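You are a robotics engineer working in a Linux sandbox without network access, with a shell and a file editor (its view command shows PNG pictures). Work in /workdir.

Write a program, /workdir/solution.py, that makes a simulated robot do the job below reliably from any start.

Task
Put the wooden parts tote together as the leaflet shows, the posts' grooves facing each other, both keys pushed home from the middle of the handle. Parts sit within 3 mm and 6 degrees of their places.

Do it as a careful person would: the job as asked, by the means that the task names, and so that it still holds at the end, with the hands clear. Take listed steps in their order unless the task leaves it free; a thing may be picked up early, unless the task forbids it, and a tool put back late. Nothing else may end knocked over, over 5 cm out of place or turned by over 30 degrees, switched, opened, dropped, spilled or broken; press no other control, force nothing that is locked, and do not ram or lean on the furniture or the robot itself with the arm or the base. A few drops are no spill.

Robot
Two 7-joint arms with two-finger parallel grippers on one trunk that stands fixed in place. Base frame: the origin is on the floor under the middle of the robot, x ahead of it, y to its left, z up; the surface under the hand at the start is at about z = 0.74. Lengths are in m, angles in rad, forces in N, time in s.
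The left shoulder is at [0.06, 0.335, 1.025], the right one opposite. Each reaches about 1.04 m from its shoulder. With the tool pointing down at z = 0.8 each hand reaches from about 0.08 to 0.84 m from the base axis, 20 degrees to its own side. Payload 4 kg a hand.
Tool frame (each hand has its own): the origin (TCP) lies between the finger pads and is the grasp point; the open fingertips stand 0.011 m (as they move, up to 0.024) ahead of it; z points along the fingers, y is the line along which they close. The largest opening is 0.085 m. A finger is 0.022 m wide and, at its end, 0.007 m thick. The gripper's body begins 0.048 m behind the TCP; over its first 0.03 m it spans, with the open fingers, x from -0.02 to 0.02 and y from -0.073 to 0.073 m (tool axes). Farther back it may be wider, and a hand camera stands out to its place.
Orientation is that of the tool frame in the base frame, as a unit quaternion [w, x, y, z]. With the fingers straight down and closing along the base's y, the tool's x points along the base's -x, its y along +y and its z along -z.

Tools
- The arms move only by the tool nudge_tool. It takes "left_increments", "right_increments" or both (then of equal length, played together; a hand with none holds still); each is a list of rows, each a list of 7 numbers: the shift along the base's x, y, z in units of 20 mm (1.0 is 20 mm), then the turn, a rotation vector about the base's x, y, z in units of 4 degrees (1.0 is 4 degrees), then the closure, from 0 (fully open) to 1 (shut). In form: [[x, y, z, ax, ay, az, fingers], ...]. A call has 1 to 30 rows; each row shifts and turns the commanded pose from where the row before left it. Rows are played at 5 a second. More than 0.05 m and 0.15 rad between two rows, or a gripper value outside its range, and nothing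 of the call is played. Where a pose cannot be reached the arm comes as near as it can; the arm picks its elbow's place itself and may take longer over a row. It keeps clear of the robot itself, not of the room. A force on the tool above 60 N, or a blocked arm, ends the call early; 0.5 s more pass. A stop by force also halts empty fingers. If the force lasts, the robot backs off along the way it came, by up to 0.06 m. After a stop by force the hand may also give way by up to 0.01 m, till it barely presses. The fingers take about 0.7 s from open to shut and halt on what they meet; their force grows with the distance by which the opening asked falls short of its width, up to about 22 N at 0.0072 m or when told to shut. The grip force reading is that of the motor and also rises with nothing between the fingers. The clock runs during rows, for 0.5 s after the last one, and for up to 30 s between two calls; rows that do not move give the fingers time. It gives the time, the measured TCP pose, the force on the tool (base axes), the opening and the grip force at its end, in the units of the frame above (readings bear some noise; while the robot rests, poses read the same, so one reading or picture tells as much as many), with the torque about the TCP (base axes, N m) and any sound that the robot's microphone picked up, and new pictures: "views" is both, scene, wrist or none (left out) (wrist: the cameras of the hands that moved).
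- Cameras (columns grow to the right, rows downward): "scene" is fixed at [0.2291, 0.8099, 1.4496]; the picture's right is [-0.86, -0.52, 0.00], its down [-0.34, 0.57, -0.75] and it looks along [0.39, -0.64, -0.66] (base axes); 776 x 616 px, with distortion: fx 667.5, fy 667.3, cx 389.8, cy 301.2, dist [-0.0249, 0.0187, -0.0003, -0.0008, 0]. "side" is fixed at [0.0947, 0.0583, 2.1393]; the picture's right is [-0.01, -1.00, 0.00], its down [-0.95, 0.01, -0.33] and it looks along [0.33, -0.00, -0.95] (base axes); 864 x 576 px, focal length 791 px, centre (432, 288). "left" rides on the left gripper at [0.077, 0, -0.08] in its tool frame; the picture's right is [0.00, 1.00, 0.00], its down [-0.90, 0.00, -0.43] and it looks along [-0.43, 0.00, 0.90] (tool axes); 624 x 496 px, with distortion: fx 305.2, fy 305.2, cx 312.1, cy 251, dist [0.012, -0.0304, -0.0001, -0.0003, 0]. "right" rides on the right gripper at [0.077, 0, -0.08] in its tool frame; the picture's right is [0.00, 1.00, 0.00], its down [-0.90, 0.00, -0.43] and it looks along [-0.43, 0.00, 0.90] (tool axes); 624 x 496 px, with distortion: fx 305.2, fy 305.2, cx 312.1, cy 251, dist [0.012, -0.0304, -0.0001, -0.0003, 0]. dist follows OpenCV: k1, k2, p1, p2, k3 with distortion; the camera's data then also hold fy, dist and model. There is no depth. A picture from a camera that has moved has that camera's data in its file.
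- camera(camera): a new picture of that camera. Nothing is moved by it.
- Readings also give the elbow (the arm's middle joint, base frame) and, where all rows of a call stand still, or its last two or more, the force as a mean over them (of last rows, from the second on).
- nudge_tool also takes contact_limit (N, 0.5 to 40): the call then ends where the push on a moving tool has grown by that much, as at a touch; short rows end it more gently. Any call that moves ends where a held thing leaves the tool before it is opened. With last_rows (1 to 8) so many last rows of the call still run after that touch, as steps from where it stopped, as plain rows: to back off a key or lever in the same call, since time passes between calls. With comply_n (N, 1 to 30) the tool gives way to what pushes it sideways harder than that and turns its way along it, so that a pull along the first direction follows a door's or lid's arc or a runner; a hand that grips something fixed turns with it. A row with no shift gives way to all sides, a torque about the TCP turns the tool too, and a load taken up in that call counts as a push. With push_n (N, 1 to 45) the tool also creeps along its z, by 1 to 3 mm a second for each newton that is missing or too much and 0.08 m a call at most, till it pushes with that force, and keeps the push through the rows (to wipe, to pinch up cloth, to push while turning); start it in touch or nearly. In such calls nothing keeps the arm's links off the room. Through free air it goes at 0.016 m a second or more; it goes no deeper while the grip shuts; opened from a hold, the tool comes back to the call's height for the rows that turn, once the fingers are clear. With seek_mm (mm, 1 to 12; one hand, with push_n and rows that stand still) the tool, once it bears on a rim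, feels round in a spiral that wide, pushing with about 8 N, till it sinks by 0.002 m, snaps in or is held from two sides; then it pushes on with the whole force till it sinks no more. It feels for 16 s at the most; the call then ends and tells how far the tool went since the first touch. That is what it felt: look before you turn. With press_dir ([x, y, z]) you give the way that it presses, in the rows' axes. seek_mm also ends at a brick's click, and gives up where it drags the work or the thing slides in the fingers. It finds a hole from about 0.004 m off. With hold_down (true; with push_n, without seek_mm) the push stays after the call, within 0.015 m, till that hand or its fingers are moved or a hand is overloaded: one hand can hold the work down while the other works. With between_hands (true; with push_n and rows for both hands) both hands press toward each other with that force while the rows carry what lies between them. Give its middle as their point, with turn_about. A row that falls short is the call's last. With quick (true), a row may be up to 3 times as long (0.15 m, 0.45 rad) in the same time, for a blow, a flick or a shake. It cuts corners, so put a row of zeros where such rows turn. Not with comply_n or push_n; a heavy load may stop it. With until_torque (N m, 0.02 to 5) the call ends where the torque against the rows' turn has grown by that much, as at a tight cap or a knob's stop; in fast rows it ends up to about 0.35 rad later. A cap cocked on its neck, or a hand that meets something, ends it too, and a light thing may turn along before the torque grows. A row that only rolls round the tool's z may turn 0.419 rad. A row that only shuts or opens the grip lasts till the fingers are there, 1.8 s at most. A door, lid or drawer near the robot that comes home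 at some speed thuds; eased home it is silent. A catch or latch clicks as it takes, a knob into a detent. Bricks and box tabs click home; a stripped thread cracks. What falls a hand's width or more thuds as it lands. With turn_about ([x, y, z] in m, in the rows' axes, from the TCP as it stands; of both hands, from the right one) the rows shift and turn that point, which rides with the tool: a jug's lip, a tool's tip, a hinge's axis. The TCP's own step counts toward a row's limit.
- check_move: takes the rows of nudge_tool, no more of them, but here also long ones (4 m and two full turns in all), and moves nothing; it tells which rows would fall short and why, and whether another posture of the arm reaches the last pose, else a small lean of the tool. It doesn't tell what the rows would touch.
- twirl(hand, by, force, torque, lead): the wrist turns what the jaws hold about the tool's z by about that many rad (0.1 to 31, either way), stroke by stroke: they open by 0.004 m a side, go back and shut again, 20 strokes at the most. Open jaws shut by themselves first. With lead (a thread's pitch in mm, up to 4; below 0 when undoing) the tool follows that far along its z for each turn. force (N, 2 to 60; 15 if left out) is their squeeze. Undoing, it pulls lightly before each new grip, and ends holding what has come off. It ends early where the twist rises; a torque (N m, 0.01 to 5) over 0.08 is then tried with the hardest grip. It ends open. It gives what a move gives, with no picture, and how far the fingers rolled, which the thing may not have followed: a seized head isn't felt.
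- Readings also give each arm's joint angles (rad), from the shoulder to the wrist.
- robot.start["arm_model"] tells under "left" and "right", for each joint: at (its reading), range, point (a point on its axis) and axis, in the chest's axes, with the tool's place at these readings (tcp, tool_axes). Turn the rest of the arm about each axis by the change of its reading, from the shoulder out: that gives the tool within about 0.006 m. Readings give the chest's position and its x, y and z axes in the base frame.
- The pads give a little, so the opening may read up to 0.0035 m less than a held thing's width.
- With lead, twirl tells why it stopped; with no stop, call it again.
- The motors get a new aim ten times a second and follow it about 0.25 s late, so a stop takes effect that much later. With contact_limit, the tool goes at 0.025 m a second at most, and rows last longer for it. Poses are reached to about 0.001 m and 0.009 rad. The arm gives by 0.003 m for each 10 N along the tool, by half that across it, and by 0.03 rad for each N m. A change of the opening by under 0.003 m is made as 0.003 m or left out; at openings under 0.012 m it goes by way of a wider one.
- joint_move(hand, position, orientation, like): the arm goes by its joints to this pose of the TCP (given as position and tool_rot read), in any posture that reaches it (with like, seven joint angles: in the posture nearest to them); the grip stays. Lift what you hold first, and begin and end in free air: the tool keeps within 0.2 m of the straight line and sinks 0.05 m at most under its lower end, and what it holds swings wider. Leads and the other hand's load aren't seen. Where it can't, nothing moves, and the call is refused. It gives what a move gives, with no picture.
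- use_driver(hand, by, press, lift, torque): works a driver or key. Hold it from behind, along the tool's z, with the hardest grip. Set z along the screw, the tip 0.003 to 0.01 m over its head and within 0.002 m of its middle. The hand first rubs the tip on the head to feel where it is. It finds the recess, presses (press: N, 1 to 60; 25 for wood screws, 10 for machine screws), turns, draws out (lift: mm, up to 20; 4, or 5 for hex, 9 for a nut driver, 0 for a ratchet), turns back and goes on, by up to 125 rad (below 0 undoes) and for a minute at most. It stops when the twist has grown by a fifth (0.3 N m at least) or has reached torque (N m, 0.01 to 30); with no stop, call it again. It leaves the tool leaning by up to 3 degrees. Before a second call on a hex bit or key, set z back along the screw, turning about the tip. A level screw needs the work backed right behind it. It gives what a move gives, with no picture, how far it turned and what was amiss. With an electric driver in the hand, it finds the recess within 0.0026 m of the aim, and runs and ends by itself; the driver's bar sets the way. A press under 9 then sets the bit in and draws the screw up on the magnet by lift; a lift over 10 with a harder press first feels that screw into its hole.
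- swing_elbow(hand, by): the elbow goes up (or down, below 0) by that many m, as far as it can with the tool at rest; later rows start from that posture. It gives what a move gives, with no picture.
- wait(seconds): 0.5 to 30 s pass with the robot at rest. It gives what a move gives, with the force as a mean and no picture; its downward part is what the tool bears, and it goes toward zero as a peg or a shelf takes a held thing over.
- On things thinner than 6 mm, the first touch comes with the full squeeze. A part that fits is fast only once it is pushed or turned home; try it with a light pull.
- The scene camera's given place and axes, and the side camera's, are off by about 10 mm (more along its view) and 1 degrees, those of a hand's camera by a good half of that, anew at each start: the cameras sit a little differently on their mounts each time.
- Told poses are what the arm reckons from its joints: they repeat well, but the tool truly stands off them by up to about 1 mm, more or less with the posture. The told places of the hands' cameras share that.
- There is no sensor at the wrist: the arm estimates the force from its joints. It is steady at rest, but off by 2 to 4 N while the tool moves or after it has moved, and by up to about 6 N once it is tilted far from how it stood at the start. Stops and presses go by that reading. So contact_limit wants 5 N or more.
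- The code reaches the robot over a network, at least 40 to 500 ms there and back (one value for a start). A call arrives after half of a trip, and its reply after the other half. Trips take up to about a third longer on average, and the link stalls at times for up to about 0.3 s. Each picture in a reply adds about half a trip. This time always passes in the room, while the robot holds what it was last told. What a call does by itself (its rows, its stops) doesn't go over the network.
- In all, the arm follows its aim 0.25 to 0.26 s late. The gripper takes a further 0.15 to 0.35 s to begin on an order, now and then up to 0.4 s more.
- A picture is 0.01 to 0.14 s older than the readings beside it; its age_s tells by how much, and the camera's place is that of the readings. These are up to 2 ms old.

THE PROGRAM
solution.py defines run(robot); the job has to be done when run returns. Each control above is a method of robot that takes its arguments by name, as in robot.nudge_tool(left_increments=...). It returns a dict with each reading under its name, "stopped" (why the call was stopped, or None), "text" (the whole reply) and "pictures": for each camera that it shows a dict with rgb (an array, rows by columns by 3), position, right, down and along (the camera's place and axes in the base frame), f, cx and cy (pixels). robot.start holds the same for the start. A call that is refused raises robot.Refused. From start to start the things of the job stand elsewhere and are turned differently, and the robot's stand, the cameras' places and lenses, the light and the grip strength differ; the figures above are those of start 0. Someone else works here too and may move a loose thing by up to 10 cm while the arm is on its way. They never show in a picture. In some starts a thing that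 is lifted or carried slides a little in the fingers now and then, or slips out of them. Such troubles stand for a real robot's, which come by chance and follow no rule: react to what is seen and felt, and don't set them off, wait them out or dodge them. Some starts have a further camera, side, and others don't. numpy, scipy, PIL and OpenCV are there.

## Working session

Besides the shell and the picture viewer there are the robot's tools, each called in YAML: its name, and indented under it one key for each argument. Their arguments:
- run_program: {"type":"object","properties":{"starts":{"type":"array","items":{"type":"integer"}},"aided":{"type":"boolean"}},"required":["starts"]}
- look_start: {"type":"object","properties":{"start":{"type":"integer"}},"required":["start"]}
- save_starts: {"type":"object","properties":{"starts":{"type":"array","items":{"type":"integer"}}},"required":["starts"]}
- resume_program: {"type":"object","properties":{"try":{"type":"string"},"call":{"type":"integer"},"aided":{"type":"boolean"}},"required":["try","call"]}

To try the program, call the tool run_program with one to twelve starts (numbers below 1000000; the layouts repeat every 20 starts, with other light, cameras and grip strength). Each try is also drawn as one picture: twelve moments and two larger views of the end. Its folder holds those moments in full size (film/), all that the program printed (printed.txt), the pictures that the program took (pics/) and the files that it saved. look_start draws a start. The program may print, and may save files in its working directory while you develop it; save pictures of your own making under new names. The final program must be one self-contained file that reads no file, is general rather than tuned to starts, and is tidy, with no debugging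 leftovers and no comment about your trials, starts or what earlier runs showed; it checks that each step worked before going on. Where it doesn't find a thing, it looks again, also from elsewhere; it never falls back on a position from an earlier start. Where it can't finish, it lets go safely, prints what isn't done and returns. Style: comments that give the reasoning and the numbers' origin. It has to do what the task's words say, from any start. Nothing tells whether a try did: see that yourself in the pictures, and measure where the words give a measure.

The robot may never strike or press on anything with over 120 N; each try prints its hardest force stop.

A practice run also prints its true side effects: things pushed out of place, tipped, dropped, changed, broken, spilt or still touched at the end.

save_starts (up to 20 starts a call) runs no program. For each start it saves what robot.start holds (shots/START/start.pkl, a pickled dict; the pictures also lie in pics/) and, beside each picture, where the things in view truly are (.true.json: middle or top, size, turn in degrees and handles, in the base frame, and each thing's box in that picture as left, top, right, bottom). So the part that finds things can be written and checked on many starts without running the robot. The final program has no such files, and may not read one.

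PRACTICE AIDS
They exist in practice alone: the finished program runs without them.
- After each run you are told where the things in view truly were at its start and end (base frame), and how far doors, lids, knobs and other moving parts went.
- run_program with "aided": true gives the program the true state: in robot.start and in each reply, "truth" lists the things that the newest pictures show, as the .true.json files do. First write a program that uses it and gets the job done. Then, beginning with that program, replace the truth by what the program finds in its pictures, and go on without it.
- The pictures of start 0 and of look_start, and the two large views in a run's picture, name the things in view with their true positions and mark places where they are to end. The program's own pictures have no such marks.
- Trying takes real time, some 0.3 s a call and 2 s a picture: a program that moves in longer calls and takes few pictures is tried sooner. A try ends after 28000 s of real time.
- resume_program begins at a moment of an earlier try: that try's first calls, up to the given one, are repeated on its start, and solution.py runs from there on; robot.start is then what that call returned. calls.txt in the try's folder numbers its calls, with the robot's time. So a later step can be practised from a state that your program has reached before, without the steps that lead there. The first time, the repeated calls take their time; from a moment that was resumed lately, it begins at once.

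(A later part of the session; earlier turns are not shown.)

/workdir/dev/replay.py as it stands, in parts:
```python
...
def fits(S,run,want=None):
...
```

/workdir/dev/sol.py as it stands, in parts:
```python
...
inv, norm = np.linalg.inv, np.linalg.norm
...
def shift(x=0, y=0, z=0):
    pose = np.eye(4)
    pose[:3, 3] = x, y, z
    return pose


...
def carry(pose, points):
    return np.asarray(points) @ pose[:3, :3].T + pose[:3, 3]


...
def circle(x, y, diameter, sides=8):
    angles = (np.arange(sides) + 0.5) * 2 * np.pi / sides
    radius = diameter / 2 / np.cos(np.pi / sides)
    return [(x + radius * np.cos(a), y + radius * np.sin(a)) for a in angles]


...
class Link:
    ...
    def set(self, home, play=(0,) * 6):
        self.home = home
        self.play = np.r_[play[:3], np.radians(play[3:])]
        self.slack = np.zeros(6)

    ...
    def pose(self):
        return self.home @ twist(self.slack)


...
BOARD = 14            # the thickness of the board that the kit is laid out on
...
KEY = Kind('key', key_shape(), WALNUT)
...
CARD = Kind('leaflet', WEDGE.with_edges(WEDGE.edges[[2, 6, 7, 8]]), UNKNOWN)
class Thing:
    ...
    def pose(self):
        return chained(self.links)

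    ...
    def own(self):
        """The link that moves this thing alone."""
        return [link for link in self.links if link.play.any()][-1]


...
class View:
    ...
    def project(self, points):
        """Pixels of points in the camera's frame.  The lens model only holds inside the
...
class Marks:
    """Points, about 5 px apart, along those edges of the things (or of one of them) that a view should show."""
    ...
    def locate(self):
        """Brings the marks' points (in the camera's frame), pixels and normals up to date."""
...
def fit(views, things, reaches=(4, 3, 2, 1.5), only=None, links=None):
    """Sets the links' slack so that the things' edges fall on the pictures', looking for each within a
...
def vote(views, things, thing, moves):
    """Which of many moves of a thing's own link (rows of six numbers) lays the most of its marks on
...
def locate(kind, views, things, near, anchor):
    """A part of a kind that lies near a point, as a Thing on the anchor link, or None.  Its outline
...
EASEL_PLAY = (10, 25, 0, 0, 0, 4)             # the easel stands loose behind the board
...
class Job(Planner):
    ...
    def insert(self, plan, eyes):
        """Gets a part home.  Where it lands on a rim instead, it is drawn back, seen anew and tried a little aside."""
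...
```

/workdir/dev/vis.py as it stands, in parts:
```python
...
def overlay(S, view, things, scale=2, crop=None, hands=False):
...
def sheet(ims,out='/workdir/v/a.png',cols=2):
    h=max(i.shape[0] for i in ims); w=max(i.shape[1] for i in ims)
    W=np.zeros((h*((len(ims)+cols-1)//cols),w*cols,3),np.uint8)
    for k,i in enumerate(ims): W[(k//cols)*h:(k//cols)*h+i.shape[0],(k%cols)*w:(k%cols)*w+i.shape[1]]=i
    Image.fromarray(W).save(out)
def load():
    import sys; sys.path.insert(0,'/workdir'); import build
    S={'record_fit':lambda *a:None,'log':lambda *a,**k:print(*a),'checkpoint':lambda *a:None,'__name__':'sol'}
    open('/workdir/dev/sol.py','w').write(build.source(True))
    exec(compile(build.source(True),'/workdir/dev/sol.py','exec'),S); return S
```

```bash
cd /workdir && cat > /tmp/t.py <<'EOF'
import sys; sys.path.insert(0,'/workdir/dev')
import vis,replay,numpy as np
np.set_printoptions(suppress=True,precision=2,linewidth=170)
S=vis.load(); globals().update({k:v for k,v in S.items() if k[:2]!='__'})
# how far do the arms' links go when fitted alone on the fixed board + base, with a wide reach?
for run in sys.argv[1:]:
  seen=set(); rows=[]
  for n,(views,things,reaches,only) in replay.fits(S,run,lambda n:n>30):
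    if only=='locate': continue
    for v in views:
        if v.picture['serial'] in seen or len(seen)%1: continue
        seen.add(v.picture['serial'])
        if len(seen)%3: continue
        arm=v.links[0]; old=arm.slack.copy(); play=arm.play
        for t in things:
            if t.seat: t.own.slack=np.zeros(6)
        arm.set(arm.home,(3,3,3,.6,.6,.6))
        th=[t for t in things if t.links[0] is things[0].links[0]]
        s=fit([v],th,(8,6,4,3,2,1.5),links=[arm]); f,e=np.sum(list(s.values()),0)
        m=Marks(v,th); a=m.pixels.copy(); new=arm.slack; arm.slack=np.zeros(6); m.locate(); d=np.median(norm(m.pixels-a,axis=1))
        rows.append(d)
        if d>1.6: print(run,n,v.picture['serial'],round(f),round(e),'px',round(d,1),new[:3],np.degrees(new[3:]),'age',v.picture.get('age_s'))
        arm.play=play; arm.slack=old
  print(run,len(rows),np.percentile(rows,[50,90,100]))
EOF
python3 /tmp/t.py 011_start5 011_start18 2>&1 | cut -c1-160
```

```text
011_start5 43 042_right 431 491 px 2.0 [ 0.4   1.17 -0.25] [-0.02  0.11 -0.04] age 0.031
011_start5 66 065_right 621 710 px 2.0 [0.15 1.06 0.12] [-0.07 -0.04 -0.09] age 0.048
011_start5 92 091_right 556 655 px 2.5 [ 0.5   1.24 -0.23] [-0.1   0.05 -0.06] age 0.046
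011_start5 106 106_right 696 719 px 1.9 [-0.28  0.84  0.11] [-0.13  0.08  0.11] age 0.035
011_start5 147 146_left 389 452 px 1.9 [-0.93 -0.53 -0.  ] [-0.04  0.11 -0.04] age 0.047
011_start5 175 174_right 603 673 px 1.6 [-0.03  1.28  1.16] [-0.13 -0.01 -0.09] age 0.031
011_start5 242 242_left 695 770 px 1.6 [ 0.9  -0.03  0.31] [-0.06  0.02  0.  ] age 0.03
011_start5 263 263_right 893 1030 px 2.6 [ 0.91 -0.96  1.65] [ 0.19  0.14 -0.05] age 0.043
011_start5 286 285_right 1004 1152 px 3.4 [-0.2   1.86  2.43] [-0.21 -0.28  0.02] age 0.035
011_start5 300 300_right 604 631 px 4.1 [0.2  1.79 2.01] [-0.31  0.04  0.01] age 0.04
011_start5 313 312_right 1021 1203 px 3.8 [-0.13  1.72  2.34] [-0.2  -0.21 -0.02] age 0.047
011_start5 327 327_right 599 651 px 4.1 [1.11 1.62 1.88] [-0.25 -0.04 -0.06] age 0.042
011_start5 341 340_right 988 1150 px 3.1 [0.02 1.27 2.54] [-0.26 -0.1  -0.09] age 0.029
011_start5 346 346_left 500 582 px 1.9 [-0.97  0.21  0.04] [-0.02 -0.26 -0.11] age 0.051
011_start5 372 371_left 501 799 px 2.3 [-1.75 -0.03  0.47] [-0.1   0.18 -0.05] age 0.049
011_start5 377 377_right 534 674 px 2.7 [0.41 1.57 0.62] [-0.19  0.1  -0.05] age 0.044
011_start5 384 384_left 214 341 px 1.8 [-0.57  0.1   0.22] [-0.1  -0.18 -0.1 ] age 0.037
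011_start5 404 404_right 549 657 px 2.8 [0.46 1.3  0.56] [-0.19  0.14 -0.03] age 0.032
011_start5 411 411_left 338 378 px 2.2 [-0.75 -0.05  0.69] [ 0.28 -0.12 -0.19] age 0.029
011_start5 424 423_left 442 750 px 1.8 [-1.15  1.44  0.28] [ 0.37 -0.01 -0.17] age 0.033
011_start5 429 429_right 756 948 px 3.8 [-1.84  2.39  1.42] [-0.33  0.07 -0.26] age 0.05
011_start5 438 437_left 422 758 px 1.8 [-1.27  1.18  0.51] [ 0.23 -0.   -0.13] age 0.047
011_start5 442 442_right 731 949 px 3.8 [-1.74  2.44  1.32] [-0.32  0.06 -0.25] age 0.023
011_start5 450 449_left 410 761 px 1.6 [-0.99  1.3   0.26] [ 0.19  0.02 -0.13] age 0.041
011_start5 455 455_right 754 949 px 3.8 [-1.93  2.39  1.38] [-0.33  0.08 -0.26] age 0.028
011_start5 464 463_left 416 749 px 1.9 [-1.26  1.11  0.54] [ 0.16  0.   -0.05] age 0.031
011_start5 468 468_right 727 949 px 3.9 [-1.71  2.48  1.28] [-0.32  0.07 -0.25] age 0.05
011_start5 487 487_right 768 958 px 3.4 [-1.54  2.24  1.56] [-0.31  0.02 -0.15] age 0.038
011_start5 496 495_left 416 770 px 1.9 [-1.25  1.31  0.63] [ 0.11  0.07 -0.1 ] age 0.04
011_start5 501 501_right 767 950 px 3.4 [-1.59  2.18  1.54] [-0.33  0.04 -0.16] age 0.033
011_start5 513 513_right 769 949 px 3.5 [-1.52  2.32  1.4 ] [-0.3   0.03 -0.15] age 0.047
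011_start5 525 525_right 765 953 px 3.3 [-1.38  2.12  1.46] [-0.33  0.02 -0.16] age 0.054
011_start5 535 534_left 454 749 px 1.7 [-0.97  1.12  0.59] [ 0.11 -0.01 -0.08] age 0.032
011_start5 547 547_right 815 960 px 4.1 [-1.56  2.64  1.45] [-0.35  0.05 -0.25] age 0.028
011_start5 555 554_left 454 758 px 1.7 [-1.08  0.75  0.35] [ 0.11 -0.05 -0.12] age 0.054
011_start5 559 559_right 760 961 px 3.9 [-1.37  2.43  1.55] [-0.34  0.01 -0.25] age 0.043
011_start5 569 568_left 419 755 px 1.7 [-0.87  1.17  0.46] [ 0.21 -0.1  -0.03] age 0.055
011_start5 573 573_right 778 962 px 3.7 [-1.19  2.11  1.52] [-0.37 -0.01 -0.26] age 0.043
011_start5 586 586_right 757 963 px 3.7 [-1.11  2.17  1.53] [-0.37 -0.02 -0.25] age 0.026
011_start5 600 600_right 776 964 px 3.9 [-1.23  2.51  1.39] [-0.34  0.01 -0.23] age 0.025
011_start5 620 620_right 759 954 px 3.8 [-1.62  2.39  1.51] [-0.37  0.05 -0.16] age 0.051
011_start5 629 628_left 455 749 px 1.7 [-0.98  1.31  0.43] [ 0.31 -0.06 -0.02] age 0.034
011_start5 633 633_right 745 957 px 3.7 [-1.74  2.26  1.42] [-0.38  0.06 -0.16] age 0.043
011_start5 642 641_left 417 760 px 1.9 [-1.04  1.25  0.61] [ 0.22 -0.1   0.  ] age 0.034
011_start5 647 647_right 774 956 px 3.6 [-1.84  2.15  1.5 ] [-0.39  0.06 -0.17] age 0.037
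011_start5 659 659_right 743 958 px 3.7 [-1.75  2.31  1.41] [-0.38  0.06 -0.16] age 0.047
011_start5 676 675_left 394 749 px 1.7 [-1.11  1.04  0.72] [ 0.2  -0.07  0.01] age 0.033
011_start5 679 679_right 767 964 px 3.8 [-1.51  2.46  1.35] [-0.37  0.17 -0.15] age 0.038
011_start5 692 692_right 779 960 px 3.7 [-1.45  2.15  1.44] [-0.4   0.15 -0.16] age 0.035
011_start5 702 701_left 456 755 px 2.0 [-1.4   1.05  0.6 ] [ 0.14  0.02 -0.04] age 0.031
011_start5 706 706_right 764 966 px 3.9 [-1.44  2.5   1.42] [-0.37  0.16 -0.15] age 0.036
011_start5 718 718_right 771 962 px 3.6 [-1.38  1.94  1.3 ] [-0.42  0.16 -0.18] age 0.048
011_start5 727 726_left 454 759 px 1.7 [-1.4   0.99  0.72] [ 0.13  0.09 -0.05] age 0.041
011_start5 85 [1.77 3.81 4.12]
011_start18 53 053_right 365 413 px 1.7 [ 0.42 -1.77 -0.27] [-0.41  0.1  -0.15] age 0.015
011_start18 101 101_right 708 734 px 1.7 [ 0.57 -0.36 -0.17] [ 0.17  0.11 -0.02] age 0.038
011_start18 266 266_right 870 925 px 1.6 [0.54 0.17 0.54] [ 0.13  0.11 -0.03] age 0.025
011_start18 354 353_right 670 871 px 2.0 [-0.11 -0.61  0.9 ] [-0.17  0.03 -0.09] age 0.023
011_start18 382 381_right 675 854 px 2.7 [-0.25 -0.95  0.94] [-0.07  0.23 -0.01] age 0.044
011_start18 461 460_right 681 827 px 1.8 [-0.17 -0.25  0.88] [ 0.08  0.02 -0.08] age 0.025
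011_start18 479 478_right 678 816 px 1.7 [-0.36 -0.5   0.61] [-0.02  0.11 -0.02] age 0.015
011_start18 592 586_right 421 501 px 1.7 [ 0.54 -0.48  0.08] [0.07 0.   0.04] age 0.021
011_start18 68 [0.79 1.62 2.67]
```

```bash
cd /workdir && cat > /tmp/t.py <<'EOF'
import sys; sys.path.insert(0,'/workdir/dev')
import vis,replay,numpy as np
S=vis.load(); globals().update({k:v for k,v in S.items() if k[:2]!='__'})
ims=[]
for run in ('011_start2','011_start5','011_start13'):
  for n,(views,things,reaches,only) in replay.fits(S,run,lambda n:n<32):
    if isinstance(only,Thing) and only.kind is CARD:
        fit(views,things,reaches,only)
        for v in views:
            im=np.array(v.picture['rgb'])
            m=Marks(v,things,only)
            for p in m.pixels: cv2.circle(im,tuple(int(a) for a in p),1,(255,0,0),-1)
            ims.append(cv2.resize(im,None,fx=.8,fy=.8,interpolation=cv2.INTER_AREA))
vis.sheet(ims[::2]+ims[1::2],cols=3)
EOF
python3 /tmp/t.py
```

```text
(no output)
```

View /workdir/v/a.png

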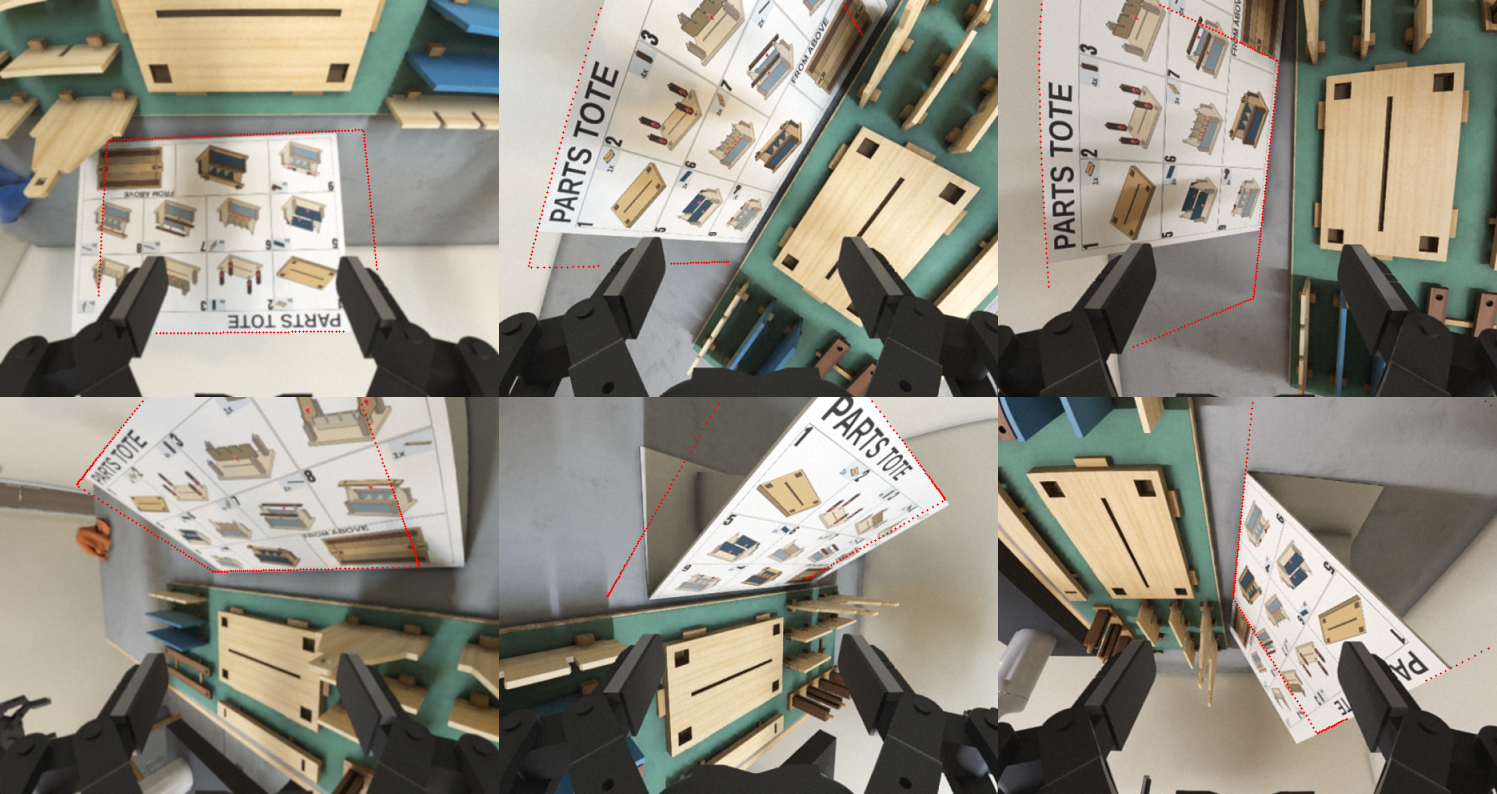

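```bash
cd /workdir && cat > /tmp/t.py <<'EOF'
import sys; sys.path.insert(0,'/workdir/dev')
import vis,replay,numpy as np,time
np.set_printoptions(suppress=True,precision=1,linewidth=170)
S=vis.load(); globals().update({k:v for k,v in S.items() if k[:2]!='__'}); S['log']=lambda *a,**k:None
for run in (2,4,5,8,13,18):
  for n,(views,things,reaches,only) in replay.fits(S,f'011_start{run}',lambda n:n<32):
    if isinstance(only,Thing) and only.kind is CARD:
        card=only; link=card.links[-1]; t=time.time()
        moves = [(x, y, 0, 0, 0, np.radians(yaw)) for x in range(-20, 21, 2) for y in range(-24, 25, 2) for yaw in np.arange(-7, 7.1, 0.5)]
        res=[]
        for y in range(-160,161,40):
            link.set(shift(165,y,-BOARD),EASEL_PLAY)
            link.slack=vote(views,things,card,moves)[0]
            f,e=fit(views,things,(6,4,3,2),only=card)[card]
            res.append((round(f),round(e),*link.pose[:2,3].round().tolist(),round(np.degrees(link.slack[5]),1).item()))
        print(run,round(things[0].pose[1,3]),round(time.time()-t,1),sorted(res)[::-1][:4])
EOF
python3 /tmp/t.py
```

```text
2 -30 1.1 [(150, 244, 177.0, -70.0, 2.4), (150, 244, 177.0, -70.0, 2.4), (81, 242, 173.0, 38.0, 2.0), (77, 256, 175.0, -27.0, 2.4)]
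4 -30 1.0 [(120, 209, 162.0, -17.0, 1.6), (119, 209, 162.0, -17.0, 1.6), (74, 220, 162.0, 93.0, 1.8), (68, 221, 161.0, 142.0, 0.4)]
5 21 1.1 [(79, 137, 144.0, -76.0, 0.0), (65, 135, 146.0, 135.0, -0.3), (65, 134, 146.0, 138.0, -0.3), (64, 159, 145.0, 55.0, -0.3)]
8 20 1.0 [(155, 192, 162.0, 3.0, -4.1), (134, 226, 170.0, 112.0, -4.0), (121, 218, 165.0, 46.0, -4.0), (120, 163, 155.0, -105.0, -4.0)]
13 20 1.0 [(163, 206, 166.0, -97.0, -5.9), (161, 205, 166.0, -97.0, -5.9), (132, 217, 180.0, 33.0, -6.0), (128, 232, 175.0, -14.0, -5.9)]
18 70 1.0 [(197, 243, 170.0, -14.0, 3.6), (167, 237, 171.0, -23.0, 3.6), (133, 207, 177.0, -124.0, 3.4), (120, 266, 168.0, 29.0, 3.5)]
```

```bash
cd /workdir && cat > /tmp/t.py <<'EOF'
import sys; sys.path.insert(0,'/workdir/dev')
import vis,replay,numpy as np
S=vis.load(); globals().update({k:v for k,v in S.items() if k[:2]!='__'}); S['log']=lambda *a,**k:None
ims=[]
for n,(views,things,reaches,only) in replay.fits(S,'013_start2',lambda n:n in(464,)):
    if only=='locate':
        part=locate(KEY,views,things,reaches[1],things[0].links[0])
        for v in views:
            c=v.project(carry(inv(v.pose),carry(part.pose,(0,6,6)))); h=48
            u,w=np.clip(c,h,v.size-h).astype(int)
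            ims.append(vis.overlay(S,v,things+[part],4,(u-h,w-h,u+h,w+h)))
vis.sheet(ims,cols=4)
EOF
python3 /tmp/t.py
```

```text
(no output)
```

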